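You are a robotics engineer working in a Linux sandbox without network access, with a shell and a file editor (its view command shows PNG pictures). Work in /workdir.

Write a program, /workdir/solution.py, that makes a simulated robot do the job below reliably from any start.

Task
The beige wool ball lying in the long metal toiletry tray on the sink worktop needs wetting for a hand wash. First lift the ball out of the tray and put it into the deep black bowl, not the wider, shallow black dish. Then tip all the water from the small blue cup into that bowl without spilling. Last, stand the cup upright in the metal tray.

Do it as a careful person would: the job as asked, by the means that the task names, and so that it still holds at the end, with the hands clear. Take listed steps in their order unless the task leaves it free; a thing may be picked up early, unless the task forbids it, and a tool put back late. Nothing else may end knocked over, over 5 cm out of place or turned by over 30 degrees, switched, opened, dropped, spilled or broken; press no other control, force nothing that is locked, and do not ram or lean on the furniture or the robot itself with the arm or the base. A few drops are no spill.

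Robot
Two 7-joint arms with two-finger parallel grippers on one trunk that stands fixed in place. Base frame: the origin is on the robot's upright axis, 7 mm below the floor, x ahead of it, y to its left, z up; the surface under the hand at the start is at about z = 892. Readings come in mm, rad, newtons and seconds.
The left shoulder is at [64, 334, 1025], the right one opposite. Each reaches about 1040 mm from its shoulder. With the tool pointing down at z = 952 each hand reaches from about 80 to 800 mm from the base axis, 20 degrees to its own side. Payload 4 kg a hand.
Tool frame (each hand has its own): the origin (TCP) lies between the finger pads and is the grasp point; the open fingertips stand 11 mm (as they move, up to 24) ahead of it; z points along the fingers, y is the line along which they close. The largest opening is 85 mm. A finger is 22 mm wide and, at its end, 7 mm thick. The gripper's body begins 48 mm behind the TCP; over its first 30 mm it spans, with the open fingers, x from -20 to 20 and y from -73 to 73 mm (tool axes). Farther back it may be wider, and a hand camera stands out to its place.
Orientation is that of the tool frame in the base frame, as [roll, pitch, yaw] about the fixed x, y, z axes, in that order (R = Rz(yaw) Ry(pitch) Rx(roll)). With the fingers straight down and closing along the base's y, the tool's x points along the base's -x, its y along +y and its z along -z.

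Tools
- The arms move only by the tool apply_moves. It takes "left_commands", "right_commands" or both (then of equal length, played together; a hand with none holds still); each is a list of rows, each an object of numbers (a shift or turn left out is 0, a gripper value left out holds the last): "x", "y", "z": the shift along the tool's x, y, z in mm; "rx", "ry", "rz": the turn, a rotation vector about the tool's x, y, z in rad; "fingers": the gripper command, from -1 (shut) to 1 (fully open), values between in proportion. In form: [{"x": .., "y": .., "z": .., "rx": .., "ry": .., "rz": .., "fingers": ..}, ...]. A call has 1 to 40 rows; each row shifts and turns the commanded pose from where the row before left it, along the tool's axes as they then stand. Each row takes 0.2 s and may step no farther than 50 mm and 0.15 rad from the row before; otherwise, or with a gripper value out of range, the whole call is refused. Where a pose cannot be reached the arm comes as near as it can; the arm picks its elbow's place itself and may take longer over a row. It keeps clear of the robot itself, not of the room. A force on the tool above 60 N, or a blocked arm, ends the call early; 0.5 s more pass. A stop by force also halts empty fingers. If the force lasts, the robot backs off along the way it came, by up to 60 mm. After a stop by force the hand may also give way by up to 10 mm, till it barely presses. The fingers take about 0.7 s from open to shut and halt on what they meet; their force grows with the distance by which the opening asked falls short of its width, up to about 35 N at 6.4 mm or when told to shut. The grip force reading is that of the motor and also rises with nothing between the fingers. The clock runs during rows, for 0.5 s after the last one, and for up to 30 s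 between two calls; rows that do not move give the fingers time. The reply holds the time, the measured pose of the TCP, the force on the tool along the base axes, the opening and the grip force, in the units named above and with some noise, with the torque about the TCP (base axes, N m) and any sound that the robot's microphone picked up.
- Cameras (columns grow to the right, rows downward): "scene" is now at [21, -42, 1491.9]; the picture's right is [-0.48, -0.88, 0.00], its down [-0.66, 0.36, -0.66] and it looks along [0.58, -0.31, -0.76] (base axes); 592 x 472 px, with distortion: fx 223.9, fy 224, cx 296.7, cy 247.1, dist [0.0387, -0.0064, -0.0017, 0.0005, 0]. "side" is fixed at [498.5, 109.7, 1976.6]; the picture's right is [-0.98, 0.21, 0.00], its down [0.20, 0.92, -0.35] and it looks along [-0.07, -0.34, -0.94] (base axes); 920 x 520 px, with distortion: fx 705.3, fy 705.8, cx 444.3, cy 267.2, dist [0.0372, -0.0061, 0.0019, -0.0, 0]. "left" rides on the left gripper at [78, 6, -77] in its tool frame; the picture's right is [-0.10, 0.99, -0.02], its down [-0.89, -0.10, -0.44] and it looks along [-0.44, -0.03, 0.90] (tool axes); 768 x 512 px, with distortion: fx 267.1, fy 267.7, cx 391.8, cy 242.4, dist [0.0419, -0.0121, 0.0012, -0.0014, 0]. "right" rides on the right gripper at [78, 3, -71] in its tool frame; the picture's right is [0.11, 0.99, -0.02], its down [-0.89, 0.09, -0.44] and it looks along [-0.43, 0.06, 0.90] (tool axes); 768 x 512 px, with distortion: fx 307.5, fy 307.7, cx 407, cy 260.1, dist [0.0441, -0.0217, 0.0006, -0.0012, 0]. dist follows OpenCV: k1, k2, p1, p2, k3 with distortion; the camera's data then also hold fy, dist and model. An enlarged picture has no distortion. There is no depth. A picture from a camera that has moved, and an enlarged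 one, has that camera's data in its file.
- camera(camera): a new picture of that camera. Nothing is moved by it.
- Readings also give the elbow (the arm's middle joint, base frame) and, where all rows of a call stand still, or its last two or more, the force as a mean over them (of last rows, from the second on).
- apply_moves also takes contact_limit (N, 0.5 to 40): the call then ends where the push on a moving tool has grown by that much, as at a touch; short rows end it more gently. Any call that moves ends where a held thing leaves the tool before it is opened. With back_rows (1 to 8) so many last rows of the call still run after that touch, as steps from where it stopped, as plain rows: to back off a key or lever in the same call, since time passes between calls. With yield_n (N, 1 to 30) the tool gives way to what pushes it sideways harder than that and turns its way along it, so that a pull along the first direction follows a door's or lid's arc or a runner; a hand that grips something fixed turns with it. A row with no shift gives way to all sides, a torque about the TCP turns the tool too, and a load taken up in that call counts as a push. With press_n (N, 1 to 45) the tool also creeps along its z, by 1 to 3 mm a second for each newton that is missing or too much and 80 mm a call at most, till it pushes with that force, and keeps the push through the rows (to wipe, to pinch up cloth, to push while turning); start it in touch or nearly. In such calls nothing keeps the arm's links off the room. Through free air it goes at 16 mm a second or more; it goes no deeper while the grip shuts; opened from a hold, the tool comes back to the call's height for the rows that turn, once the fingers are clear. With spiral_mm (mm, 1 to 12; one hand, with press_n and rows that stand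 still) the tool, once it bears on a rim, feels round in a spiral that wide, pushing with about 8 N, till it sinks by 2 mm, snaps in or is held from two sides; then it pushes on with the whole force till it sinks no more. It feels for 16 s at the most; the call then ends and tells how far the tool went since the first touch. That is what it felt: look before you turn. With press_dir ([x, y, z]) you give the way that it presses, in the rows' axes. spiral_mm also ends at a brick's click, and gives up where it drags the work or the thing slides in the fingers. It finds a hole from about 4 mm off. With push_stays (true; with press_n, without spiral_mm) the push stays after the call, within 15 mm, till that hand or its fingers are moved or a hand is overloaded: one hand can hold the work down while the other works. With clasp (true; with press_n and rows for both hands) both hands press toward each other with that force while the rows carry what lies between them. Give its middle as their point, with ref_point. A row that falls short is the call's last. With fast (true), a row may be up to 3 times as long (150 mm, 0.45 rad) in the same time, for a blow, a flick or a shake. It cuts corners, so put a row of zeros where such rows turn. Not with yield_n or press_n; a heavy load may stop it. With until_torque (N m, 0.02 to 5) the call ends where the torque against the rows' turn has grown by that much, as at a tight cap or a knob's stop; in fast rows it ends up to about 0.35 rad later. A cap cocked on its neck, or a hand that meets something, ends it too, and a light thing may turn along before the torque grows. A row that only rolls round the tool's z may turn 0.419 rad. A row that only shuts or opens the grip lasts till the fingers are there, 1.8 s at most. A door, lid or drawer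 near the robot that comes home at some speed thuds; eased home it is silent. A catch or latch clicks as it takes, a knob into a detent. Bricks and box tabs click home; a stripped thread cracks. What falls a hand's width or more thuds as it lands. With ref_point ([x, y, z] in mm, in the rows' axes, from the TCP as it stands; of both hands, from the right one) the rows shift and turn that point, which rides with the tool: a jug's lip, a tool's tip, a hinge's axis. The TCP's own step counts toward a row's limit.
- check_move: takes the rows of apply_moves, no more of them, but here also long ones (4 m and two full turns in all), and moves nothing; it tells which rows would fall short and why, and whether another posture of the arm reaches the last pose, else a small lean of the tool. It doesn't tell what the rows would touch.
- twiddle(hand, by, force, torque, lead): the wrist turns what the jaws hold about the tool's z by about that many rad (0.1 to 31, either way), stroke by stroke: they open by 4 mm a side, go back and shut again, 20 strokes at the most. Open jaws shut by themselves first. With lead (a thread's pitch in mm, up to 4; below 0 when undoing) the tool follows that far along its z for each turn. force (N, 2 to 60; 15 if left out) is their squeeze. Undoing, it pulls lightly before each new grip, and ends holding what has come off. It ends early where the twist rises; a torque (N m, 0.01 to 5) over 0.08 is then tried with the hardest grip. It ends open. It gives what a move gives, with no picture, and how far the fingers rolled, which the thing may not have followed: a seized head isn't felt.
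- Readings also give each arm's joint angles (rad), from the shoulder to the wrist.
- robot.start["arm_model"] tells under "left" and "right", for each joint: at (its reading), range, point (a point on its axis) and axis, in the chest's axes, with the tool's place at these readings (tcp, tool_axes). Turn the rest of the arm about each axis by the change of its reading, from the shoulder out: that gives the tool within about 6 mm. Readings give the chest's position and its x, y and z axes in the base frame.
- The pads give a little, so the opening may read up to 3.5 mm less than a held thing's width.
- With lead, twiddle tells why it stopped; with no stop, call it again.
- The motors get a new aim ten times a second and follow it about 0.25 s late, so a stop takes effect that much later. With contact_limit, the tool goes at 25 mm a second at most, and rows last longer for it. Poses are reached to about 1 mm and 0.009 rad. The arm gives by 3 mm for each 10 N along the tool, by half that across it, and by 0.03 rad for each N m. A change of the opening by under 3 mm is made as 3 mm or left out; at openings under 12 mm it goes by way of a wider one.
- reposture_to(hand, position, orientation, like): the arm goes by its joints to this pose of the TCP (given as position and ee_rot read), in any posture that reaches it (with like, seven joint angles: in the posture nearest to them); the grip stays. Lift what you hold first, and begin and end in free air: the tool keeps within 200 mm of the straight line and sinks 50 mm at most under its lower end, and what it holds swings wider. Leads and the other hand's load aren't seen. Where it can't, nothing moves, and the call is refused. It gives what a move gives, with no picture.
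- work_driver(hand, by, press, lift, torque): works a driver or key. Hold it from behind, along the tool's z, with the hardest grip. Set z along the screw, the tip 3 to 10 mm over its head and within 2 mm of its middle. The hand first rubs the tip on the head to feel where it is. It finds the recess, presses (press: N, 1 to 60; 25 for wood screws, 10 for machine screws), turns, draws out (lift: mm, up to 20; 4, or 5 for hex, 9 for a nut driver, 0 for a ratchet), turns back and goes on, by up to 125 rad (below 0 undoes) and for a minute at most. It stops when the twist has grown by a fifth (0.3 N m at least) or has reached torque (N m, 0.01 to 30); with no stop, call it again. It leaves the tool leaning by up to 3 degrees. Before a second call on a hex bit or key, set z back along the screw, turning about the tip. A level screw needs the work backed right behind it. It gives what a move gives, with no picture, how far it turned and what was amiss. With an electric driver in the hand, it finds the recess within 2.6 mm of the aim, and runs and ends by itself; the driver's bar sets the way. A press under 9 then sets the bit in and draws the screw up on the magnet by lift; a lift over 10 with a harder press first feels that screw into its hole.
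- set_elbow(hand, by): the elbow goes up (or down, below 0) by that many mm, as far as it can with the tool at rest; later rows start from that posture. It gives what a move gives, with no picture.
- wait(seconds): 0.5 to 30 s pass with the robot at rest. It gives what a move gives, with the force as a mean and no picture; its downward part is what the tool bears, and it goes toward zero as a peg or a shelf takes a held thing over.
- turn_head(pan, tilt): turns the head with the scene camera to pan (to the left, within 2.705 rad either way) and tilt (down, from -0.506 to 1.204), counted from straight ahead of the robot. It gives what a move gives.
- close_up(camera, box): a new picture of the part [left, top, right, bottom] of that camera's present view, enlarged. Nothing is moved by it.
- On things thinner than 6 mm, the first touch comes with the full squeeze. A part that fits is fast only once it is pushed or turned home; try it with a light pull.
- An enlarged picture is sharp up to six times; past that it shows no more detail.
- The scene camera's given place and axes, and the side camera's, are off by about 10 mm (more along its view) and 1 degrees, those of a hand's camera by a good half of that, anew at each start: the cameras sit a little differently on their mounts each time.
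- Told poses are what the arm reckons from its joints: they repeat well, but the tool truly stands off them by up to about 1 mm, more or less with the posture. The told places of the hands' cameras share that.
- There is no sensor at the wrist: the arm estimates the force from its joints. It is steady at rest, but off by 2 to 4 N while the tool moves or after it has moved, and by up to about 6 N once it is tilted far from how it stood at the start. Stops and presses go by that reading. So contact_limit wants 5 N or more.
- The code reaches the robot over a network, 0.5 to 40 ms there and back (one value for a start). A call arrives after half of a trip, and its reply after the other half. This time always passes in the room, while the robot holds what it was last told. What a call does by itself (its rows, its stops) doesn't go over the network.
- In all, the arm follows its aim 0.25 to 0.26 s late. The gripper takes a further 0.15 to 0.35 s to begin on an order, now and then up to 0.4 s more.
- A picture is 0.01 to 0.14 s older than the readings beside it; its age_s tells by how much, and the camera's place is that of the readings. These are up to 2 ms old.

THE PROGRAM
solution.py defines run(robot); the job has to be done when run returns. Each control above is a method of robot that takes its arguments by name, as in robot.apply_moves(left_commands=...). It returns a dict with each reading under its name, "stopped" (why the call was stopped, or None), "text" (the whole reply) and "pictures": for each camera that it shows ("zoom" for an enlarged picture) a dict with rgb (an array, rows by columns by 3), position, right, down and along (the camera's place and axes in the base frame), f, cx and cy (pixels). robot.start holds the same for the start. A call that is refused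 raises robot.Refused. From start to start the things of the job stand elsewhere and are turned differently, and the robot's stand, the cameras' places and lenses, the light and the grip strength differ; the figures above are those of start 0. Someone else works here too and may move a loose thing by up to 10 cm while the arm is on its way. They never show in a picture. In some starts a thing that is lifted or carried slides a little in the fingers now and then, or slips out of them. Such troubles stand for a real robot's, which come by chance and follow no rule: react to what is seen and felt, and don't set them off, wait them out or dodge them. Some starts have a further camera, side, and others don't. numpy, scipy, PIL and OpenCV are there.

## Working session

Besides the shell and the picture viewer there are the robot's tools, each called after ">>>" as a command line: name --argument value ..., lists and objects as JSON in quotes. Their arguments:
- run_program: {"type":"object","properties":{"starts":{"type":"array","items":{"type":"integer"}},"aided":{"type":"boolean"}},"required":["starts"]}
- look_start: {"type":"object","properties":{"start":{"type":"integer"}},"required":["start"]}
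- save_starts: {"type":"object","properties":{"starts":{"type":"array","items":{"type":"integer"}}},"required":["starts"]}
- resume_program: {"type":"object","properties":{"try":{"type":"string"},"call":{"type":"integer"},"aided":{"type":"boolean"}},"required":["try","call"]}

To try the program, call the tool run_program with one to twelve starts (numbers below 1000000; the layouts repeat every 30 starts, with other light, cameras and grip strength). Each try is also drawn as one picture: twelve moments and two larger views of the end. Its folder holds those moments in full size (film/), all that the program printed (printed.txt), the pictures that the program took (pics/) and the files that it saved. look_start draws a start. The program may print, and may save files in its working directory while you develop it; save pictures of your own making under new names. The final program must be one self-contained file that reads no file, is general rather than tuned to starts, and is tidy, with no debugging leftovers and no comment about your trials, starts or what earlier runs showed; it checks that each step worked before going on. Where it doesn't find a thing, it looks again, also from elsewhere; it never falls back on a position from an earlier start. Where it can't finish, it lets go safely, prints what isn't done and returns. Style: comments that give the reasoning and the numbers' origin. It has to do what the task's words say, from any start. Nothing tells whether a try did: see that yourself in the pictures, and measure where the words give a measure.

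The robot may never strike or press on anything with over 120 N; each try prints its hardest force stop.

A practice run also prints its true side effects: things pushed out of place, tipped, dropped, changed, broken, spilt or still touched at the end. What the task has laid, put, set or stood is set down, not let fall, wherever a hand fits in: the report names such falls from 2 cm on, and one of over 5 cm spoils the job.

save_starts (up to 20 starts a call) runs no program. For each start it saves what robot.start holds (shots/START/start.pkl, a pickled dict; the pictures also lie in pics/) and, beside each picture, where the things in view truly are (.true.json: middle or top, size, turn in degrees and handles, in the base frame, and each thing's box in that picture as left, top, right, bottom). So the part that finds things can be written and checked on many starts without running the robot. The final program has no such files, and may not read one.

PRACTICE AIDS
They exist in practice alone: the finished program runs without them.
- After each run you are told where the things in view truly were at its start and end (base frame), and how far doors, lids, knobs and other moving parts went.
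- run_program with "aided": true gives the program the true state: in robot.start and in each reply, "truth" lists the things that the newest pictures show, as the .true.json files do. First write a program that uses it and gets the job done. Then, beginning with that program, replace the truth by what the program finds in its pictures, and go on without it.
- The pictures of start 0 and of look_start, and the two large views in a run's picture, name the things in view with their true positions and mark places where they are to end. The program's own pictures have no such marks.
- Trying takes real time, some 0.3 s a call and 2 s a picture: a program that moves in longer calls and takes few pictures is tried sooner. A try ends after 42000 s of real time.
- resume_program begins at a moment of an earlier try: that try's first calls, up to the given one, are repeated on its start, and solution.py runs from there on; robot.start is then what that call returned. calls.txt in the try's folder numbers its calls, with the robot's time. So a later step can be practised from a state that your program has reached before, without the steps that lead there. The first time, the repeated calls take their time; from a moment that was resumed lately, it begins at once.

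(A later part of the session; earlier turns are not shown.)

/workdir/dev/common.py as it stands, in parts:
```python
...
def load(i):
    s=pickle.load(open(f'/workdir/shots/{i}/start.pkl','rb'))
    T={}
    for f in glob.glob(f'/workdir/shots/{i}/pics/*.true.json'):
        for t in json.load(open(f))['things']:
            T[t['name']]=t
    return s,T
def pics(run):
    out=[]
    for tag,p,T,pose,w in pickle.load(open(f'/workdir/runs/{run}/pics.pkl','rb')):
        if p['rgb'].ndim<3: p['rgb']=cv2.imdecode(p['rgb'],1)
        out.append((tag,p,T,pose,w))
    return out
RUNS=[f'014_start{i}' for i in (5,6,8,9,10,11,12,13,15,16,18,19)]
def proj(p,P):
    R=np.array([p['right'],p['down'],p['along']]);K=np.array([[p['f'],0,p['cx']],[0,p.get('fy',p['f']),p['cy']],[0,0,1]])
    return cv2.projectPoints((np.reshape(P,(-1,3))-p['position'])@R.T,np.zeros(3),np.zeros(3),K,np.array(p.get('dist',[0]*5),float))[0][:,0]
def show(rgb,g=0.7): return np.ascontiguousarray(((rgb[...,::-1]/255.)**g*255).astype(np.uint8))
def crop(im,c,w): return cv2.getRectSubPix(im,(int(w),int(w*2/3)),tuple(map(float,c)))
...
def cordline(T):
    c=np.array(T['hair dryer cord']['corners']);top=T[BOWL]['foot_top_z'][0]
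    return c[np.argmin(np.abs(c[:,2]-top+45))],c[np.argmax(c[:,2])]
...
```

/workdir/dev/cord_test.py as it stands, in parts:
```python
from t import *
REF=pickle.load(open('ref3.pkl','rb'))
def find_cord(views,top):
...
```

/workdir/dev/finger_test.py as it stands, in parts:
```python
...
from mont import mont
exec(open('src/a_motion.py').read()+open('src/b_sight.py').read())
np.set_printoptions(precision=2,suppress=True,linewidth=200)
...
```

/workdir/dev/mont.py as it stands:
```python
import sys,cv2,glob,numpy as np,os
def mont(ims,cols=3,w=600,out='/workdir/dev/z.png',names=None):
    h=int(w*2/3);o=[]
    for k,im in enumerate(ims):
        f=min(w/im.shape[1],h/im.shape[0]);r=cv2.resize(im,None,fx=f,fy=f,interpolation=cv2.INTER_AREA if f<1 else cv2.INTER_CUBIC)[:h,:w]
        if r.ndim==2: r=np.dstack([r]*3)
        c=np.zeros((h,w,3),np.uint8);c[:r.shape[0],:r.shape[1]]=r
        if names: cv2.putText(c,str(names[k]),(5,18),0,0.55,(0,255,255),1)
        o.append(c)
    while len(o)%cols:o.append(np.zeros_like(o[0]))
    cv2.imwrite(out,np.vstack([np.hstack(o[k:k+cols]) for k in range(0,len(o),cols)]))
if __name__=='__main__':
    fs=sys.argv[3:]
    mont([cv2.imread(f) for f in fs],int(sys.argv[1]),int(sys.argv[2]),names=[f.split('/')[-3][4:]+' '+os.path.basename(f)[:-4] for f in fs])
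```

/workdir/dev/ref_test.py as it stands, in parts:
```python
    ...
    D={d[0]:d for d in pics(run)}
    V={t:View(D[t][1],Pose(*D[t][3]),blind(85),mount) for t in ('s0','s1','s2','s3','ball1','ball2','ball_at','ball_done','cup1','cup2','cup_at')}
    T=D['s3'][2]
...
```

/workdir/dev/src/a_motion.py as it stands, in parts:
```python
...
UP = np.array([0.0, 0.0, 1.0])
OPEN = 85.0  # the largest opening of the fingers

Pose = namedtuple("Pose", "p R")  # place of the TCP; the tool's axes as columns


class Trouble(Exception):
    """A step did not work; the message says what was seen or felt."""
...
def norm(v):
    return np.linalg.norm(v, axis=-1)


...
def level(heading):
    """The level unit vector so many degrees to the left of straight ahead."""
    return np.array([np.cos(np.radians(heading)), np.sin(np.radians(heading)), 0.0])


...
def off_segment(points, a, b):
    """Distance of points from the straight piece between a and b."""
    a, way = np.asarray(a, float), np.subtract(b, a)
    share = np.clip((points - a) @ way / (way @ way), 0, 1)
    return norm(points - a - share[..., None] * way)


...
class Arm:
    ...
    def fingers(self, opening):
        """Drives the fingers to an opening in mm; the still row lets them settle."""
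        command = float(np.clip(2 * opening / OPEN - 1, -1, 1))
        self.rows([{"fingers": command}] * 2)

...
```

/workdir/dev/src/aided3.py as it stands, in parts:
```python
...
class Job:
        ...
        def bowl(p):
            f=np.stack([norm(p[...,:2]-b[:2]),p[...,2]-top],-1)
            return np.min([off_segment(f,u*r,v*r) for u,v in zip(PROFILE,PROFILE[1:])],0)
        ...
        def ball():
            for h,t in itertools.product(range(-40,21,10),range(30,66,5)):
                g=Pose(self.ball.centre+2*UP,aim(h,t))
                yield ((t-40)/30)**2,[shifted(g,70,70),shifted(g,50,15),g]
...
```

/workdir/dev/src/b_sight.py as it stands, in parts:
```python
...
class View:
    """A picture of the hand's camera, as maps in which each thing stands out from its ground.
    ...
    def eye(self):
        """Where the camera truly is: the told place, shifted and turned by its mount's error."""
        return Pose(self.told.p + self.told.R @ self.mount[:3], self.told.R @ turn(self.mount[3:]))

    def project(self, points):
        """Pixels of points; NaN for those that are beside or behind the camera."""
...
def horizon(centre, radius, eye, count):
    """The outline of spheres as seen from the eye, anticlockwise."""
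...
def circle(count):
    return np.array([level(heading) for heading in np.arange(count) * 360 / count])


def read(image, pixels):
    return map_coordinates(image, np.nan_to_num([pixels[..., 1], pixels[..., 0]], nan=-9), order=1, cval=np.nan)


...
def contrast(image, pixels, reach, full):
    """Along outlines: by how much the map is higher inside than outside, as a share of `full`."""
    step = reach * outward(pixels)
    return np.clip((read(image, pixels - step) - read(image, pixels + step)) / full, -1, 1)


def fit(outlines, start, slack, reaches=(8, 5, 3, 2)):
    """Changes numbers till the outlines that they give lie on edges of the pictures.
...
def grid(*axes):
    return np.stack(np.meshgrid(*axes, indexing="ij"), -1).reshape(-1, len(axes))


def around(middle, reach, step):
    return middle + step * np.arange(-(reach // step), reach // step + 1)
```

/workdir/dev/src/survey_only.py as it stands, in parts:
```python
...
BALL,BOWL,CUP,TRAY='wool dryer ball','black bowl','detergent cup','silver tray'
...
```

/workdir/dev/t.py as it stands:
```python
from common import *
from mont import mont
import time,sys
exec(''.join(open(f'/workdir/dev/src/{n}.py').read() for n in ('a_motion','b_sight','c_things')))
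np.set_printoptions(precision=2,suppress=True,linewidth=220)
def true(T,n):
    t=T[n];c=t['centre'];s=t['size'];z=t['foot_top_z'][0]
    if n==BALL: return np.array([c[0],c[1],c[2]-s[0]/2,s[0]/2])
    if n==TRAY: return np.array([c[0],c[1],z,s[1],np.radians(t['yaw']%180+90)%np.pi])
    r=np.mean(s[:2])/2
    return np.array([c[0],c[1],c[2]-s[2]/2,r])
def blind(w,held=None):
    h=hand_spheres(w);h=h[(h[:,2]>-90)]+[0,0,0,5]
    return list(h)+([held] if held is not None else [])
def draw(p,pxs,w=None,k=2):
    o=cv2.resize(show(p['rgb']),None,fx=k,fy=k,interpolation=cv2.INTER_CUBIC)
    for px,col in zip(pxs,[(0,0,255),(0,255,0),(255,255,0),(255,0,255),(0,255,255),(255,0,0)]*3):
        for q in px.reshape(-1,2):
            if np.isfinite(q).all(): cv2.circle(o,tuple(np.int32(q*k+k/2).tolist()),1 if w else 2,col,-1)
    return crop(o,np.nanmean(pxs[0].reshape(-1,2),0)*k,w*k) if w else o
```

```bash
cd /workdir/dev && cat > src/c_things.py <<'E'


# ---------------------------------------------------------------- the things

class Thing:
    """A thing of the job, known by its outline.

    Its numbers are x, y and z of its foot and its size. A kind of thing names the MAP on which it
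    is higher than its ground, the step that counts as FULL contrast there, and the score above
    which it is CLEAR: about midway between those of the thing itself and of look-alikes.
    """

    BORDER = 0  # mm on either side of the outline that tell nothing

    def __init__(self, numbers, views):
        self.numbers, self.views = numbers, list(views)

    @property
    def foot(self):
        return self.numbers[:3].copy()

    @property
    def size(self):
        return self.numbers[3]

    @classmethod
    def trace(cls, numbers, view, count=64):
        return view.maps[cls.MAP], view.project(cls.outline(numbers, view.eye.p, count)), cls.FULL

    @classmethod
    def score(cls, candidates, views, blur=0):
        """How well each candidate's outline shows, up to 1, if it may be `blur` mm off."""
        shown = []
        for view in views:
            image, pixels, full = cls.trace(candidates, view, 24 if blur else 64)
            reach = 2.5 + max(blur, cls.BORDER) * view.focal[0] / norm(candidates[:, :3] - view.eye.p)
            shown.append(contrast(image, pixels, reach[:, None, None], full))
        shown = np.hstack(shown)
        # Hidden parts don't count against a candidate as long as half of it is in sight.
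        return np.nansum(shown, 1) / np.maximum(np.isfinite(shown).sum(1), shown.shape[1] / 2)

    @classmethod
    def find(cls, views, candidates, slack):
        """Fits the most promising candidates to the views; gives the best, if it is clear."""
        scores = np.concatenate([cls.score(candidates[first:first + 5000], views, STEP / 2)
                                 for first in range(0, len(candidates), 5000)])
        fits = []
        for _ in range(4):
            start = candidates[scores.argmax()]
            scores[norm(candidates[:, :2] - start[:2]) < 1.5 * STEP] = -1
            fits.append(fit(lambda numbers: [cls.trace(numbers, view) for view in views], start, slack))
        scores = cls.score(np.array(fits), views)
        cls.last = scores, np.array(fits)  #DEV
        return cls(fits[scores.argmax()], views) if scores.max() > cls.CLEAR else None


class Cup(Thing):
    """Its size is the rim's radius; 68 mm across at the rim, 63 at the base and 30 high."""

    NAME, MAP, FULL, CLEAR = "cup", "blue", 0.5, 0.6
    HEIGHT, BASE = 0.89, 0.92

    @classmethod
    def outline(cls, numbers, eye, count):
        foot, size, out = numbers[..., None, :3], numbers[..., None, 3:], circle(count)
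        rim, base = foot + size * (out + cls.HEIGHT * UP), foot + size * cls.BASE * out
        facing = ((eye - rim) * (cls.HEIGHT * out - (1 - cls.BASE) * UP)).sum(-1) > 0
        return np.where(facing[..., None], base, rim)  # the wall shows where it faces the eye


class Bowl(Thing):
    """Its size is the rim's radius; 180 mm across and 83 high, which no shallow dish is.

    The outline is the rim alone, since the glossy outside mirrors the bright worktop.
    """

    NAME, MAP, FULL, CLEAR = "bowl", "dark", 0.6, 0.35
    HEIGHT = 0.92
    # The inside from the middle to the rim's outer edge: radius and height, in sizes.
    PROFILE = np.array([(0, 0.05), (0.5, 0.05), (0.72, 0.2), (0.87, 0.5), (0.97, 0.92), (1.03, 0.92)])

    @classmethod
    def outline(cls, numbers, eye, count):
        return numbers[..., None, :3] + numbers[..., None, 3:] * (circle(count) + cls.HEIGHT * UP)


class Ball(Thing):
    """Its size is its radius; it is about as wide as the cup."""

    NAME, MAP, FULL, CLEAR = "ball", "light", 0.25, 0.75

    @classmethod
    def outline(cls, numbers, eye, count):
        return horizon(numbers[..., :3] + numbers[..., 3:] * UP, numbers[..., 3], eye, count)


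class Tray(Thing):
    """Its size is its length, and a fifth number its heading; 279 by 108 mm and 17 high."""

    NAME, MAP, FULL, CLEAR = "tray", "dark", 0.3, 0.4
    WIDTH, HEIGHT = 0.387, 0.05
    BORDER = 8  # the polished rim is partly dark and partly bright

    @classmethod
    def outline(cls, numbers, eye, count):
        corners = np.array([(1, 1), (-1, 1), (-1, -1), (1, -1), (1, 1)]) * (0.5, cls.WIDTH / 2)
        shares = (np.arange(count)[:, None] + 0.5) * 4 / count
        along, across = (np.interp(shares, range(5), values) for values in corners.T)
        foot, size, heading = numbers[..., None, :3], numbers[..., None, 3:4], numbers[..., 4:]
        return foot + size * (along * level(heading) + across * level(heading + 90) + cls.HEIGHT * UP)
E
cat > src/d_scene.py <<'E'


def fingertips():
    """The outlines of the open pads in the tool frame, where the camera sees past them.

    From the gripper's data: 22 mm wide, 11 ahead of the TCP; the upper corner is chamfered.
    """
    corners = np.array([(-11, 0, -20), (-11, 0, 11), (8.3, 0, 11), (8.3, 6, 11)]) + (0, OPEN / 2, 0)
    line = np.vstack([np.linspace(a, b, count, endpoint=False)
                      for a, b, count in zip(corners, corners[1:], (24, 16, 12))])
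    return np.array([line * (1, -1, 1), line[::-1]])


class Scene:
    """What the right hand's camera has shown of the worktop and the things on it."""

    def __init__(self):
        self.mount = np.zeros(6)  # the camera's shift and turn on its bracket
        self.fingers = self.top = self.cup = self.bowl = self.ball = self.tray = self.cord = None

    def take_in(self, views):
        """Finds everything in views of the open hand from several sides."""
        self.find_fingers(views)
        # Only the cup is blue, so it is sought at all heights of a worktop. It tells the others'
        # level and, roughly, their sizes.
        places = np.arange(150, 1050, STEP), np.arange(-550, 100, STEP)
        self.cup = need(Cup, Cup.find(views, grid(*places, np.arange(810, 1050, 15), [35]), (10, 10, 20, 3)))
        top, size = self.cup.numbers[2:]
        self.bowl = need(Bowl, Bowl.find(views, grid(*places, [top], size * np.array([2.5, 2.66, 2.8])), (10, 10, 3, 6)))
        self.ball = need(Ball, Ball.find(views[-2:], grid(*places, [top + FLOOR], [size]), (10, 10, 5, 2)))
        self.top = self.bowl.numbers[2] = top
        self.ball.numbers[2] = top + FLOOR
        self.adjust(self.cup, self.bowl, self.ball)
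        x, y, _ = self.ball.foot
        self.tray = need(Tray, Tray.find(views[-2:], grid(around(x, 130), around(y, 200), [self.top], [8.24 * self.cup.size], np.arange(65, 116, 5)), (10, 10, 0, 5, 3)))
        self.cord = self.find_cord(views)

    def find_fingers(self, views):
        """The fingers show how far the camera is off its told place: by up to some 20 mm."""
        view = views[0]
        dark = -np.max([view.whole for view in views], 0)  # only they are dark in every view
        tips = view.tool.p + fingertips() @ view.tool.R.T
        self.fingers = lambda: [(dark, pixels, 0.5) for pixels in view.project(tips)]
        self.mount[:] = 0
        shifts = grid(np.arange(-12, 13, 1.5), np.arange(-12, 13, 1.5), np.arange(-27, 28, 3))
        pixels = view.project(tips - (shifts @ view.told.R.T)[:, None, None])
        self.mount[:3] = shifts[np.nansum(contrast(dark, pixels, 3, 0.8), (1, 2)).argmax()]

    def adjust(self, *things):
        """Fits the camera's mount, the worktop's height and the things to all their views at once."""
        lifts = [thing.foot[2] - self.top for thing in things]

        def outlines(numbers):
            self.mount[:], self.top = numbers[:6], numbers[6]
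            for thing, lift, (x, y, size) in zip(things, lifts, numbers[7:].reshape(-1, 3)):
                thing.numbers = np.array([x, y, self.top + lift, size])
            return self.fingers() + [thing.trace(thing.numbers, view) for thing in things for view in thing.views]

        start = np.hstack([self.mount, self.top] + [thing.numbers[[0, 1, 3]] for thing in things])
        slack = [4, 4, 4, 0.008, 0.008, 0.008, 10] + [5, 5, 2] * len(things)
        outlines(fit(outlines, start, slack, (5, 3, 2, 2)))

    def find_cord(self, views):
        """The hair dryer's cord: a thin dark line that rises from the worktop's front to the back."""
        thin = [np.clip(cv2.morphologyEx(view.whole, cv2.MORPH_BLACKHAT, np.ones((13, 13))) / 0.5, 0, 1)
                * np.isfinite(view.maps["light"]) for view in views]
        heights = np.linspace(10, 280, 16)[:, None]
        lines = grid(np.arange(150, 450, 12), np.arange(-480, -180, 12), [self.top],
                     np.arange(0.6, 1.1, 0.05), np.arange(-0.45, 0.05, 0.05), [1])
        for step in (12, 4):
            points = lines[:, None, :3] + heights * lines[:, None, 3:]
            scores = sum(np.nansum(read(maximum_filter(image, step // 2 + 1), view.project(points)), 1)
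                         for image, view in zip(thin, views))
            best = lines[np.argsort(-scores)[:200]]
            finer = grid(*[(-1, 0, 1), (-1, 0, 1), [0]] * 2) * step / 3 * (1, 1, 0, 0.004, 0.004, 0)
            lines = (best[:, None] + finer).reshape(-1, 6)
        self.cord_score = scores.max() / len(heights)  #DEV
        return best[0, :3], best[0, :3] + 500 * best[0, 3:]


def need(kind, found):
    if found is None:
        raise Trouble(f"the {kind.NAME} is not to be seen")
    return found
E
python3 - <<'E'
s=open('src/a_motion.py').read()
s=s.replace('''    return np.array([np.cos(np.radians(heading)), np.sin(np.radians(heading)), 0.0])''','''    angle = np.radians(heading)
    return np.stack([np.cos(angle), np.sin(angle), np.zeros_like(angle)], -1)''')
s=s.replace('''OPEN = 85.0  # the largest opening of the fingers
''','''OPEN = 85.0  # the largest opening of the fingers
FLOOR = 4.0  # the floors of tray and bowl lie so far above the worktop
STEP = 10.0  # between the places at which a thing is sought
''')
open('src/a_motion.py','w').write(s)
s=open('src/b_sight.py').read()
s=s.replace('''np.array([level(heading) for heading in np.arange(count) * 360 / count])''','level(np.arange(count) * 360 / count)')
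s=s[:s.index('def around')]+'''def around(middle, reach):
    return middle + np.arange(-reach, reach + 1, STEP)
'''
open('src/b_sight.py','w').write(s)
s=open('t.py').read().replace("'c_things')","'c_things','d_scene')").replace("np.radians(t['yaw']%180+90)%np.pi","(t['yaw']+90)%180")
s+='''
SURV=sorted((d for d in os.listdir('/workdir/runs') if d.startswith('022')),key=lambda d:int(d[9:]))
def rep(c,o,t):
    s,f=c.last;far=norm(f[:,:2]-t[:2])>25
    return f"{c.__name__} {(o.numbers-t).round(1) if o else None} {max(list(s[~far])+[0]):.2f}/{max(list(s[far])+[0]):.2f}"
'''
open('t.py','w').write(s)
E
cat > scene_test.py <<'E'
from t import *
ims=[]
for run in SURV:
    D={d[0]:d for d in pics(run)};t0=time.time();S=Scene()
    V=[View(D[t][1],Pose(*D[t][3]),S.mount,blind(85)) for t in 'ABCD'];T=D['D'][2]
    try: S.take_in(V)
    except Trouble as e: print(run,e,[c.last[0] for c in (Cup,Bowl,Ball,Tray) if hasattr(c,'last')]);continue
    P=np.linspace(*S.cord,21)
    print(run[9:],*[rep(c,getattr(S,c.NAME),true(T,n)) for c,n in ((Cup,CUP),(Bowl,BOWL),(Ball,BALL),(Tray,TRAY))],off_segment(P[[0,6,12]],*cordline(T)).round(),round(S.cord_score,1),'%.0fs'%(time.time()-t0))
    for t,v in zip('ABCD',V): ims.append(draw(D[t][1],[v.project(P)]+[o.trace(o.numbers,v)[1] for o in (S.cup,S.bowl,S.ball,S.tray)]+[np.array([f[1] for f in S.fingers()])]))
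mont(ims[8:16]+ims[24:28]+ims[36:44],4,480)
E
python3 scene_test.py
```

```text
30 Cup [-1.2 -0.4 -2.7 -0.2] 0.93/0.00 Bowl [ 0.5 -1.5 -2.2  0.4] 0.96/0.00 Ball [ 0.7 -0.6 -1.2  0.1] 1.00/0.55 Tray [ 28.4 240.3  -2.7 -22.6  -7. ] 0.69/0.72 [20. 27. 63.] 1.8 6s
31 Cup [-0.3  0.9 -1.3 -0.5] 0.96/0.31 Bowl [-1.3 -0.2 -1.3 -0.4] 0.52/0.29 Ball [-1.7  1.2 -0.3  0.3] 1.00/0.60 Tray [ 5.6 -3.5 -1.3 -3.6  0.7] 0.69/0.69 [18.  5. 23.] 2.1 4s
32 Cup [-0.  -0.7 -5.   0.4] 0.91/0.20 Bowl [ 0.9  0.3 -5.   1.6] 0.79/0.16 Ball [ 1.5  0.2 -4.5  0.4] 1.00/0.47 Tray [ 22.9 247.9  -5.  -12.1  -2.3] 0.62/0.66 [12. 19. 39.] 1.6 4s
34 Cup [ 0.9  1.6 -0.1 -0.2] 0.95/0.43 Bowl [-0.8  0.1 -0.1 -0.6] 0.95/0.00 Ball [-2.1  2.5  0.9  0.1] 1.00/0.63 Tray [ 5.  -2.9 -0.1 -1.5  0.3] 0.72/0.66 [19. 10. 33.] 2.1 4s
35 Cup [-0.7  0.7 -2.5 -0.7] 0.99/0.32 Bowl [-0.7 -1.1 -2.5 -0.2] 0.88/0.23 Ball [-1.6  0.4 -1.5  0.4] 1.00/0.50 Tray [ 19.8 236.3  -2.5 -11.4  -5.9] 0.74/0.75 [22. 12. 25.] 2.0 3s
36 Cup [-0.6  0.3 -4.1  0. ] 0.96/0.27 Bowl [ 0.1  1.5 -4.6 -0.7] 0.73/0.13 Ball [ 2.6  0.1 -4.1  0.3] 1.00/0.60 Tray [  6.6 278.6  -4.6  -5.8  -3.4] 0.60/0.65 [12. 20. 35.] 1.5 3s
37 Cup [-0.   1.9 -2.1 -0.6] 0.90/0.34 Bowl [ 0.5  0.8 -2.1 -0.2] 0.91/0.00 Ball [-0.3  1.7 -2.1  0.9] 1.00/0.72 Tray [  1.1 245.4  -2.6 -25.3  -2.1] 0.63/0.65 [21. 10. 22.] 2.4 3s
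39 Cup [-0.1 -0.1 -4.6  0.1] 0.93/0.21 Bowl [ 1.1  0.  -4.1  1.5] 0.71/0.12 Ball [ 1.5 -0.5 -4.1  0.5] 0.95/0.48 Tray [ 59.6 256.1  -4.6  -5.   -1.6] 0.67/0.68 [23. 24. 61.] 1.1 3s
40 Cup [-1.7  2.2 -2.4  0.1] 0.95/0.25 Bowl [ 0.4 -0.3 -2.4  0. ] 0.66/0.28 Ball [ 0.2  1.4 -1.9  0.3] 1.00/0.73 Tray [-0.  -2.8 -2.9 -1.3  0.3] 0.66/0.58 [22. 17. 53.] 2.0 3s
41 Cup [ 0.8  3.7 -1.1 -0.1] 0.93/0.21 Bowl [-0.2  1.4 -0.6 -1. ] 0.86/0.19 Ball [-1.6  3.6 -0.1  0.1] 1.00/0.61 Tray [ 5.5 -1.1 -1.1 -4.5  0.9] 0.75/0.70 [17. 12. 38.] 1.8 4s
63 Cup [-0.9 -1.2 -0.4 -0.2] 0.95/0.28 Bowl [-1.8 -1.9 -0.4 -1.8] 0.70/0.20 Ball [-0.8 -0.8  0.1  0.2] 1.00/0.64 Tray [10.6 -3.9 -0.4 -1.2  1.1] 0.64/0.55 [25. 13. 21.] 1.5 4s
158 Cup [ 0.3 -0.8 -3.  -0. ] 0.94/0.37 Bowl [ 0.9 -0.3 -3.5  1.4] 0.70/0.20 Ball [ 3.3 -0.5 -3.   0.4] 1.00/0.50 Tray [13.4 -3.1 -3.5  4.5 -2.8] 0.65/0.64 [25.  7. 19.] 1.8 4s
```

View /workdir/dev/z.png

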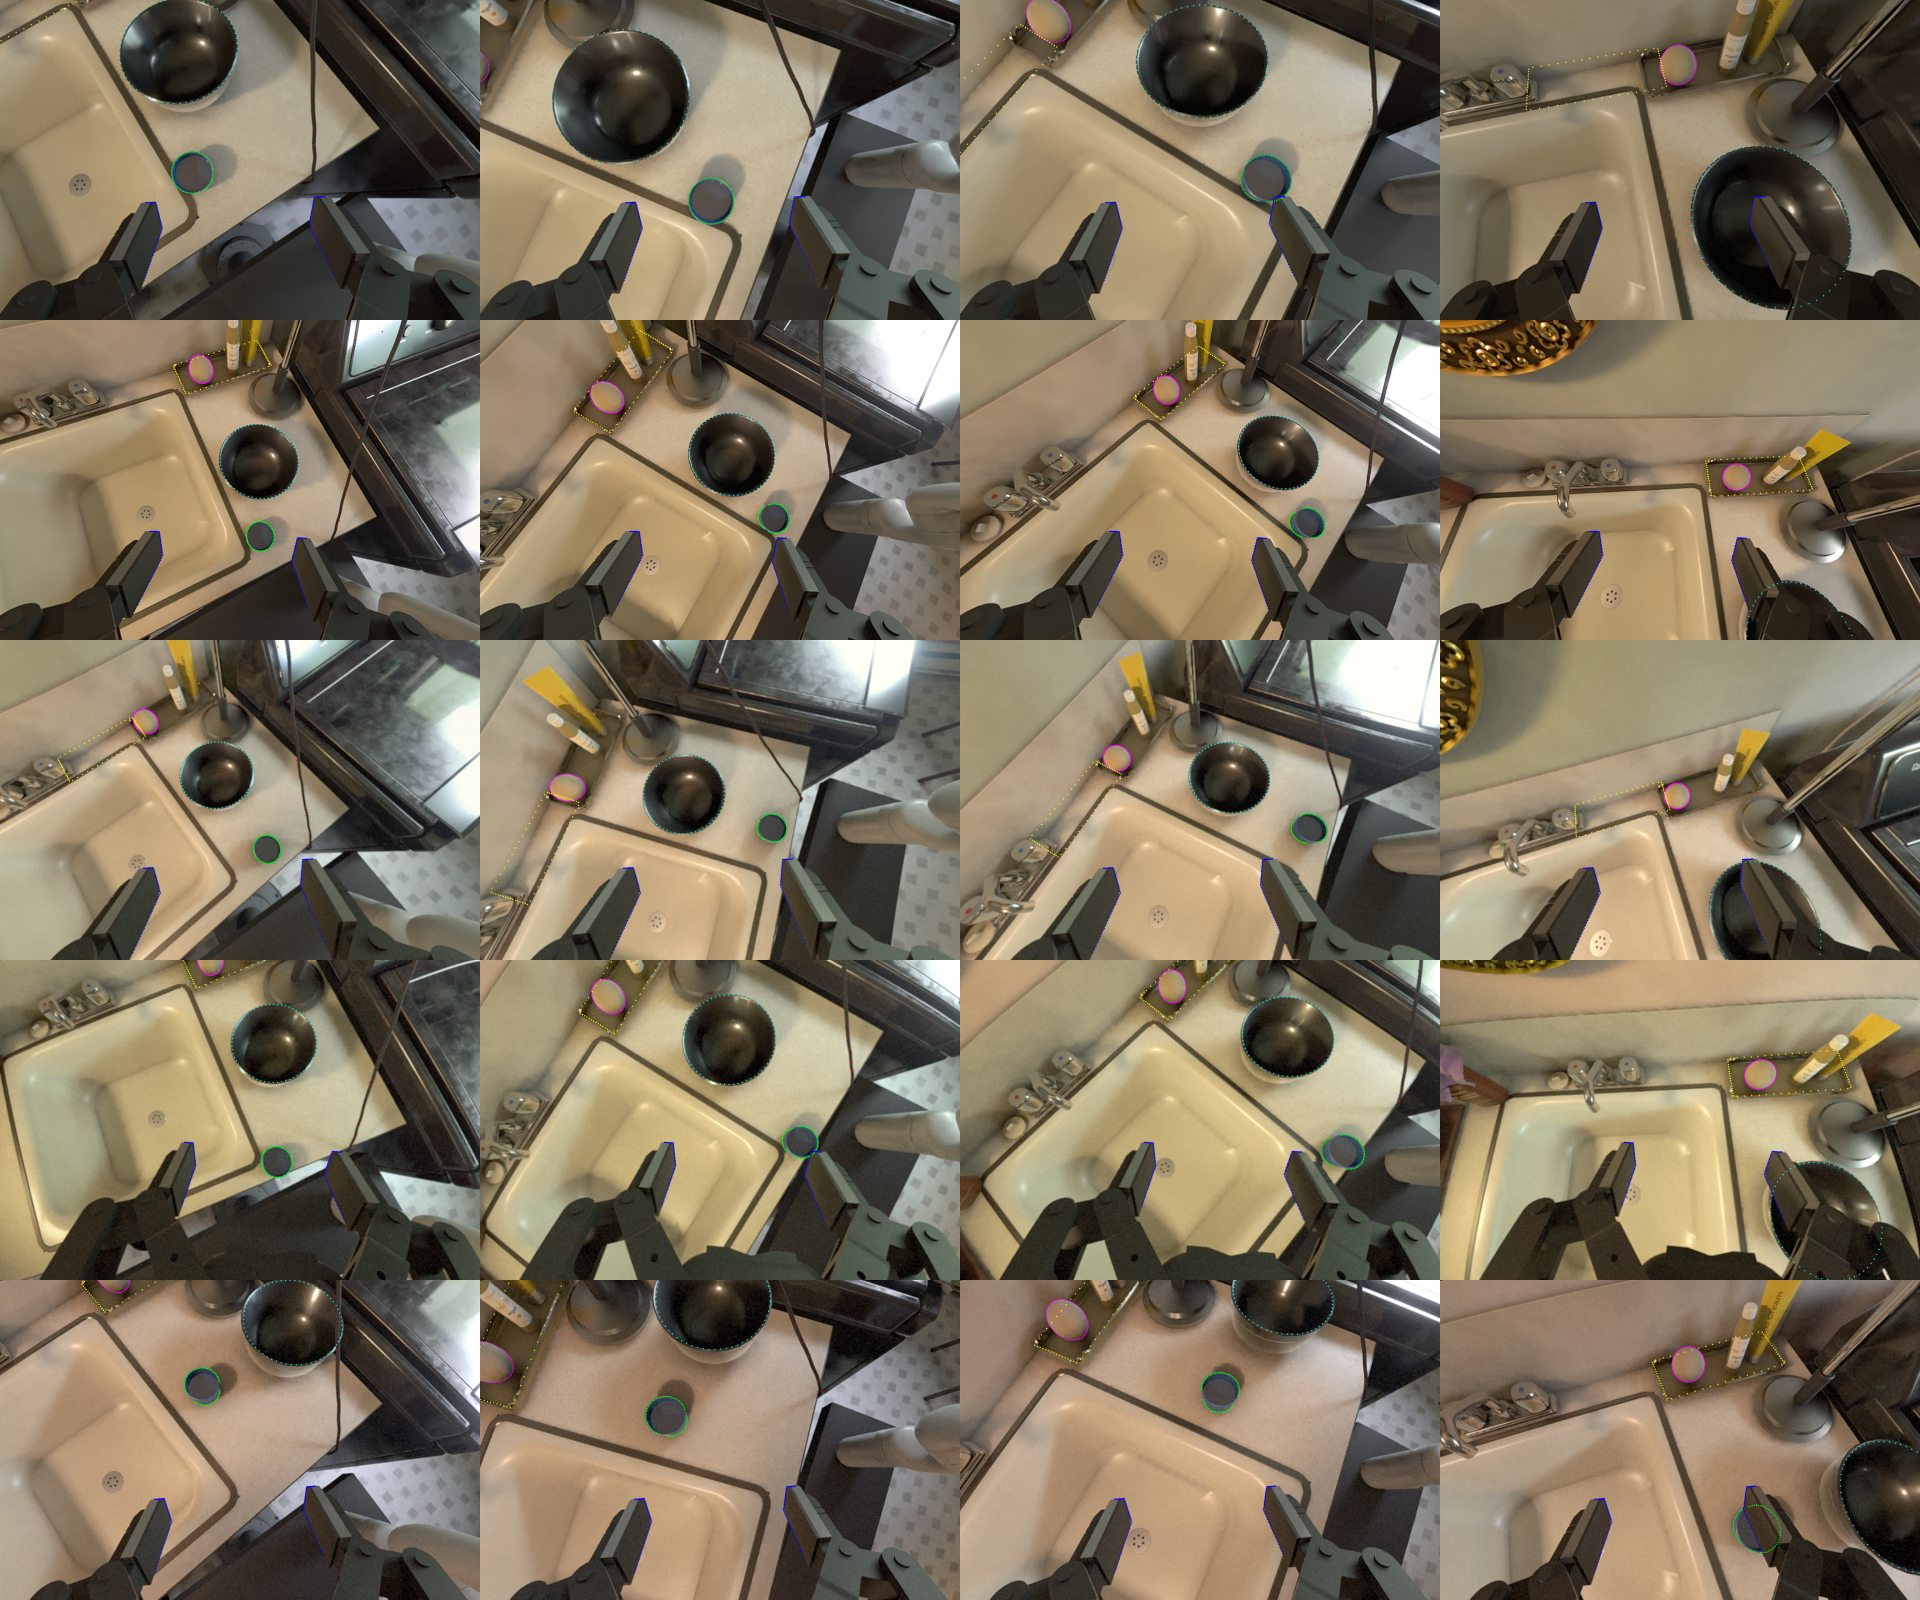

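```bash
cd /workdir/dev && cat > bias_test.py <<'E'
from t import *
R=[]
for run in SURV:
    D={d[0]:d for d in pics(run)};S=Scene()
    V=[View(D[t][1],Pose(*D[t][3]),S.mount,blind(85)) for t in 'ABCD'];T=D['D'][2]
    top=true(T,CUP)[2];row=[]
    def go(names,vs=V,**k):
        S.find_fingers(V);S.top=top
        th=[c(true(T,n),vs) for c,n in names];S.adjust(*th);return S.top-top
    A=((Cup,CUP),(Bowl,BOWL),(Ball,BALL))
    row=[go(A),go(A[:1]),go(A[1:2]),go(A[2:]),go(A[::2])]
    Cup.BASE=.86;row.append(go(A[:1]));Cup.BASE=.98;row.append(go(A[:1]));Cup.BASE=.92
    for v in V: v.middle=v.middle-.5
    row.append(go(A))
    for v in V: v.middle=v.middle+.5;v.lens=v.lens*0
    row.append(go(A))
    R.append(row);print(run[9:],top,np.array(row).round(1),D['A'][1]['dist'][:2],[D[t][1]['age_s'] for t in 'ABCD'])
print(np.mean(R,0),np.std(R,0))
E
python3 bias_test.py
```

```text
30 892.0 [-2.1  0.9  1.4 -2.  -1.7  0.5  1.4 -1.7  4.2] [0.02 0.  ] [0.04, 0.018, 0.041, 0.028]
31 871.0 [-1.2 -0.7 -3.9 -1.6 -1.3 -2.5  2.2 -0.8 -5.2] [-0.01 -0.  ] [0.02, 0.02, 0.051, 0.05]
32 951.0 [-5.  -7.5 -4.  -2.5 -6.3 -7.2 -3.9 -5.  -5.5] [ 0. -0.] [0.021, 0.048, 0.032, 0.04]
34 884.0 [-1.3  2.2  1.2 -2.7 -1.2  0.1  4.3 -1.1  0.9] [0.01 0.  ] [0.029, 0.023, 0.029, 0.032]
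35 903.0 [-2.3  2.5 -1.5 -2.2 -2.5  0.2  2.4 -2.3 -6.7] [-0.02  0.01] [0.125, 0.128, 0.128, 0.121]
36 973.5 [-2.3 -2.4  6.7  0.2 -4.3 -3.4 -1.4 -2.   3.9] [0.01 0.  ] [0.026, 0.039, 0.02, 0.046]
37 858.5 [-1.4 -1.   4.8 -1.  -2.2 -3.5  1.4 -1.1  0.8] [0.   0.01] [0.026, 0.027, 0.028, 0.028]
39 992.0 [-3.7 -3.5  4.2 -2.5 -3.  -6.3  0.5 -3.5 -5.1] [ 0.01 -0.01] [0.028, 0.028, 0.043, 0.033]
40 852.5 [-2.7 -1.5 -1.3 -3.5 -2.7 -0.1 -2.  -2.2  3.2] [ 0.03 -0.02] [0.054, 0.051, 0.048, 0.022]
41 879.0 [-1.4 -1.5 -2.5 -2.8 -1.2 -3.6 -0.7 -1.3  2. ] [ 0.03 -0.02] [0.042, 0.05, 0.048, 0.045]
63 949.0 [-0.3 -1.5  0.2 -0.4 -1.1 -4.8  2.6 -0.1 -5.7] [-0.02 -0.  ] [0.016, 0.037, 0.015, 0.027]
158 972.5 [-3.2 -2.9 -2.6 -0.7 -2.9 -2.9 -2.7 -3.1  3.5] [ 0.05 -0.01] [0.1, 0.106, 0.112, 0.117]
[-2.25 -1.42  0.22 -1.82 -2.53 -2.8   0.34 -2.02 -0.82] [1.23 2.56 3.38 1.07 1.45 2.46 2.36 1.28 4.22]
```

```bash
cd /workdir/dev && cat > w.py <<'E'
from t import *
ims=[]
for run in SURV:
    D={d[0]:d for d in pics(run)}
    if 'w1' not in D: continue
    for t,w in (('w1',300),('wD',200)):
        p,T=D[t][1:3];c=proj(p,T[BALL]['centre'])[0]
        L=np.log(cv2.GaussianBlur(p['rgb'].astype(np.float32),(0,0),1.)+12)
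        g=lambda m,k:np.uint8(np.clip(128+k*(m-np.median(m)),0,255))
        ims+=[crop(show(p['rgb']),c,w),crop(g(L[...,0]-L[...,2],500),c,w)]
mont(ims,4,420)
E
python3 w.py
```

```text
(no output)
```

View /workdir/dev/z.png

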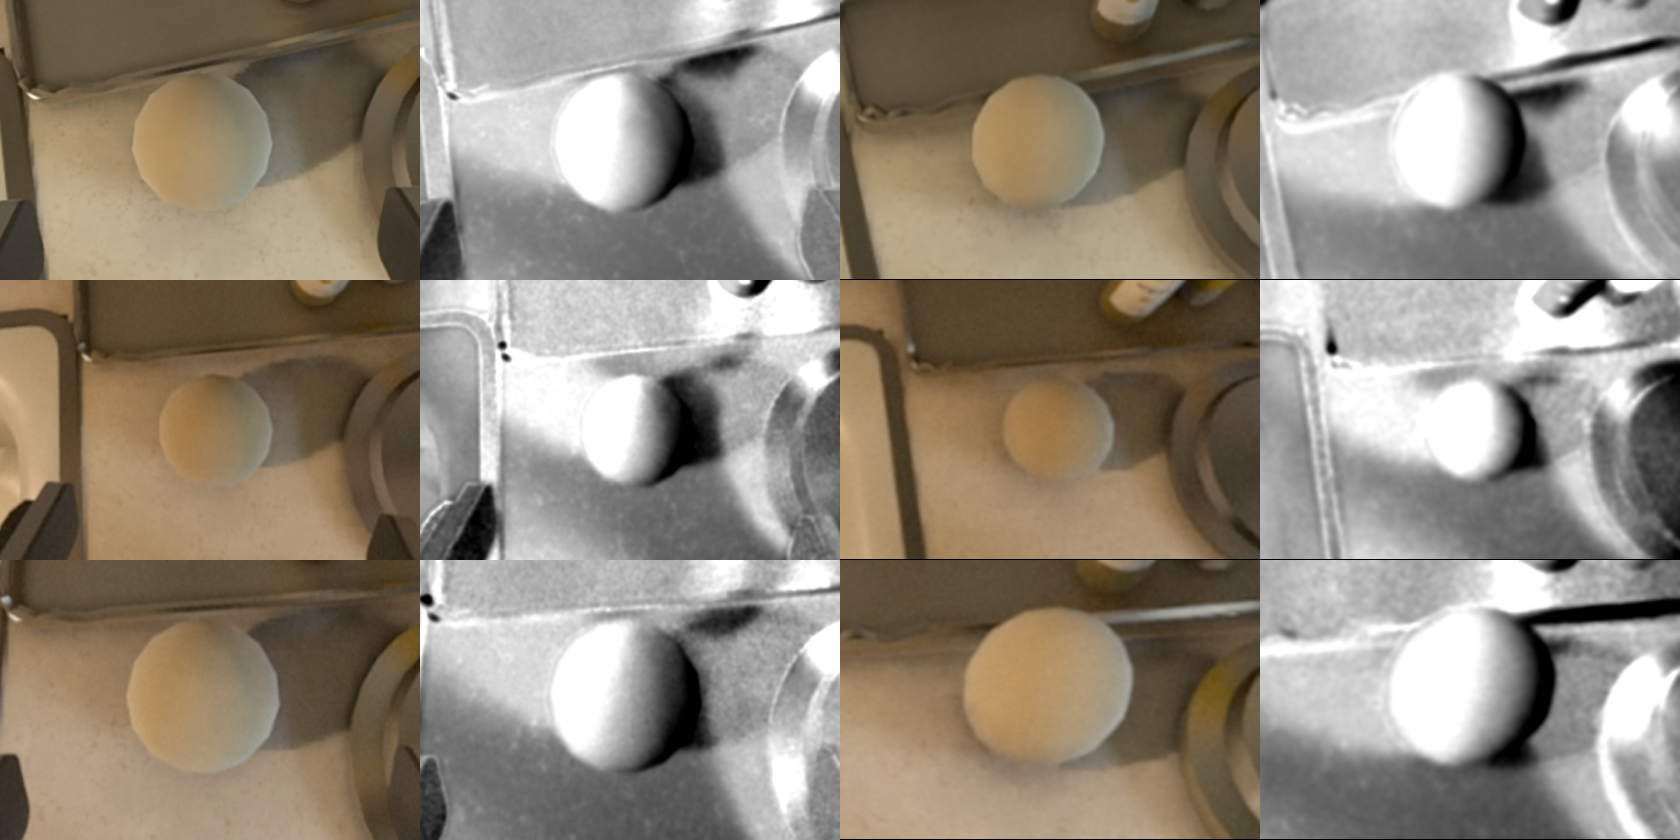

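```bash
cd /workdir/dev && python3 - <<'E'
s=open('src/c_things.py').read()
s=s.replace('HEIGHT, BASE = 0.89, 0.92','HEIGHT, BASE = 0.89, 0.94').replace('63 at the base','64 at the base').replace('0.387, 0.05','0.387, 0.062')
s=s.replace('numbers[..., :3] + numbers[..., 3:] * UP, numbers','numbers[..., :3] + 0.97 * numbers[..., 3:] * UP, numbers')
s+='''
    @classmethod
    def score(cls, candidates, views, blur=0):
        """Sink, tap and wall frame oblongs too, but only the tray is dark well inside as well."""
        inner, outer = (np.hstack([read(*cls.trace(candidates * (1, 1, 1, scale, 1), view, 24)[:2])
                                   for view in views]) for scale in (0.8, 1.3))
        darker = np.clip((inner - outer) / cls.FULL, -1, 1)
        filled = np.nansum(darker, 1) / np.maximum(np.isfinite(darker).sum(1), 1)
        return (super().score(candidates, views, blur) + filled) / 2
'''
open('src/c_things.py','w').write(s)
E
sed -i 's/^FLOOR = 4.0/FLOOR = 3.5/' src/a_motion.py; python3 scene_test.py | cut -c1-190
cat > ball_test.py <<'E'
from t import *
REF=pickle.load(open('ref3.pkl','rb'))
C=[]
for run in SURV+RUNS[:12:2]:
    D={d[0]:d for d in pics(run)}
    for t in ('w1','w2','wD','wC')+(('D',) if len(C)<14 else ())+('ball1','ball_done'):
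        if t in D: C.append((run,t,View(D[t][1],Pose(*D[t][3]),REF.get(run,np.zeros(6)),blind(D[t][4])),true(D[t][2],BALL)))
Ball.CLEAR=0;Ball.MAP='x'
for k,full in ((0,.1),(.5,.05),(.5,.1),(.5,.2),(1,.1)):
    Ball.FULL=full;R={}
    for run,t,v,tr in C:
        v.maps['x']=v.maps['light']-k*v.maps['blue']
        G=grid(np.arange(150,1050,10),np.arange(-550,100,10),[tr[2]],[tr[3]]);far=norm(G[:,:2]-tr[:2])>30
        o=Ball.find([v],G,(10,10,0,1));ok=norm(o.foot-tr[:3])<15
        Ball.find([v],G[~far],(10,10,0,1));a=Ball.last[0].max()
        Ball.find([v],G[far],(10,10,0,1));b=Ball.last[0].max()
        R.setdefault(t,[]).append((a,b,ok))
    print(k,full,*[f"{t}: {np.min(r,0)[0]:.2f}/{np.max(r,0)[1]:.2f} ok{np.mean(r,0)[2]:.1f}" for t,r in R.items()],sep='  ')
E
python3 ball_test.py
```

```text
30 Cup [-1.3 -0.9 -2.2 -0.5] 0.92/0.00 Bowl [ 0.3 -1.5 -1.7  0.3] 0.96/0.00 Ball [ 1.1 -1.2 -1.2  0.2] 1.00/0.58 Tray [  2.8 -97.8  -2.2   0.5   0.4] 0.58/0.59 [21. 28. 63.] 1.8 4s
31 Cup [ 0.3  0.6  0.7 -0.8] 0.95/0.32 Bowl [-1.8  0.5  0.7 -1.2] 0.52/0.29 Ball [-1.5  0.8  1.2  0.3] 1.00/0.62 Tray [ 36.  240.6   0.7 -27.   -2.9] 0.41/0.59 [19.  8. 26.] 2.1 4s
32 Cup [-0.  -0.4 -4.8  0.3] 0.89/0.19 Bowl [ 0.7  0.5 -4.8  1.5] 0.79/0.17 Ball [ 2.4 -0.1 -4.8  0.5] 1.00/0.47 Tray [ 17.7 247.6  -4.8 -15.7  -3. ] 0.55/0.58 [13. 19. 39.] 1.6 4s
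34 Cup [ 0.7  1.3  0.6 -0.4] 0.94/0.22 Bowl [-0.9  0.2  0.6 -0.6] 0.95/0.00 Ball [-1.7  1.8  1.1  0.2] 1.00/0.63 Tray [  -9.7 -113.     0.6   -5.    -4. ] 0.56/0.57 [16. 11. 32.] 2.1 4s
35 Cup [-0.8  0.5 -1.9 -0.9] 0.99/0.28 Bowl [-0.8 -1.  -1.9 -0.2] 0.88/0.23 Ball [-1.  -0.1 -1.4  0.5] 1.00/0.50 Tray [ 17.3 236.8  -1.9 -12.8  -6.3] 0.61/0.64 [22. 13. 25.] 2.0 4s
36 Cup [-0.7  0.1 -3.6 -0.1] 0.95/0.27 Bowl [ 0.3  1.7 -4.1 -0.6] 0.72/0.11 Ball [ 3.7 -0.  -4.1  0.4] 1.00/0.60 Tray [130.8 -68.6  -4.1  -0.4  12.4] 0.47/0.51 [22. 11. 13.] 1.5 3s
37 Cup [ 0.   1.7 -1.  -0.8] 0.89/0.34 Bowl [ 0.3  0.7 -1.  -0.5] 0.91/0.00 Ball [ 0.   1.4 -1.5  0.9] 1.00/0.72 Tray [  9.4 -84.1  -1.5  10.7  -1. ] 0.46/0.66 [22. 11. 22.] 2.4 4s
39 Cup [-0.1 -0.1 -3.8 -0.1] 0.92/0.22 Bowl [ 1.3 -0.1 -3.3  1.2] 0.71/0.13 Ball [ 2.5 -1.2 -3.8  0.6] 0.95/0.46 Tray [ 54.2 256.   -3.8  -8.8  -2. ] 0.58/0.60 [23. 19. 53.] 1.1 4s
40 Cup [-2.   1.7 -1.9 -0.1] 0.94/0.25 Bowl [ 0.4 -0.3 -1.9 -0. ] 0.66/0.28 Ball [ 0.7  0.7 -1.9  0.4] 1.00/0.73 Tray [ 35.6  21.   -2.4 -19.4  23.3] 0.56/0.56 [22. 17. 53.] 2.0 4s
41 Cup [ 0.6  3.4 -0.5 -0.4] 0.93/0.21 Bowl [-0.3  1.6  0.  -1.1] 0.86/0.19 Ball [-1.   3.1  0.   0.2] 1.00/0.63 Tray [ 3.3  1.2 -0.5 -6.7  0.4] 0.71/0.68 [18. 12. 38.] 1.8 4s
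63 Cup [-1.  -1.3  0.3 -0.4] 0.95/0.25 Bowl [-1.9 -1.5  0.3 -2. ] 0.71/0.20 Ball [-0.1 -1.1  0.3  0.2] 1.00/0.62 Tray [  58.3 -128.     0.3    2.4   19.9] 0.49/0.56 [26. 14. 19.] 1.5 4s
158 Cup [ 0.1 -0.8 -3.  -0. ] 0.94/0.35 Bowl [ 0.7 -0.3 -3.5  1.4] 0.70/0.20 Ball [ 4.4 -0.6 -3.5  0.5] 1.00/0.51 Tray [ -6.6 257.6  -3.5  -9.2  -3.1] 0.54/0.57 [25.  7. 19.] 1.8 4s
0  0.1  D: 1.00/0.98 ok0.8  w1: 0.43/0.81 ok0.0  w2: 0.42/0.69 ok0.0  wD: 0.66/0.87 ok0.3  wC: 0.84/0.97 ok0.0  ball1: 0.95/0.84 ok1.0  ball_done: 1.00/0.82 ok1.0
0.5  0.05  D: 1.00/1.00 ok0.8  w1: 0.33/0.94 ok0.3  w2: 0.43/0.87 ok0.0  wD: 0.89/0.99 ok0.0  wC: 0.94/1.00 ok0.3  ball1: 0.98/0.88 ok1.0  ball_done: 1.00/0.89 ok1.0
0.5  0.1  D: 1.00/0.98 ok1.0  w1: 0.46/0.70 ok0.3  w2: 0.41/0.79 ok0.3  wD: 0.83/0.90 ok0.3  wC: 0.98/0.96 ok0.7  ball1: 0.96/0.82 ok1.0  ball_done: 1.00/0.80 ok1.0
0.5  0.2  D: 1.00/0.79 ok1.0  w1: 0.41/0.69 ok0.3  w2: 0.35/0.63 ok0.3  wD: 0.73/0.73 ok0.7  wC: 0.91/0.97 ok0.7  ball1: 0.94/0.64 ok1.0  ball_done: 1.00/0.64 ok1.0
1  0.1  D: 1.00/0.97 ok1.0  w1: 0.51/0.77 ok0.3  w2: 0.43/0.75 ok0.3  wD: 0.80/0.91 ok0.7  wC: 1.00/1.00 ok0.7  ball1: 0.98/0.85 ok1.0  ball_done: 1.00/0.75 ok1.0
```

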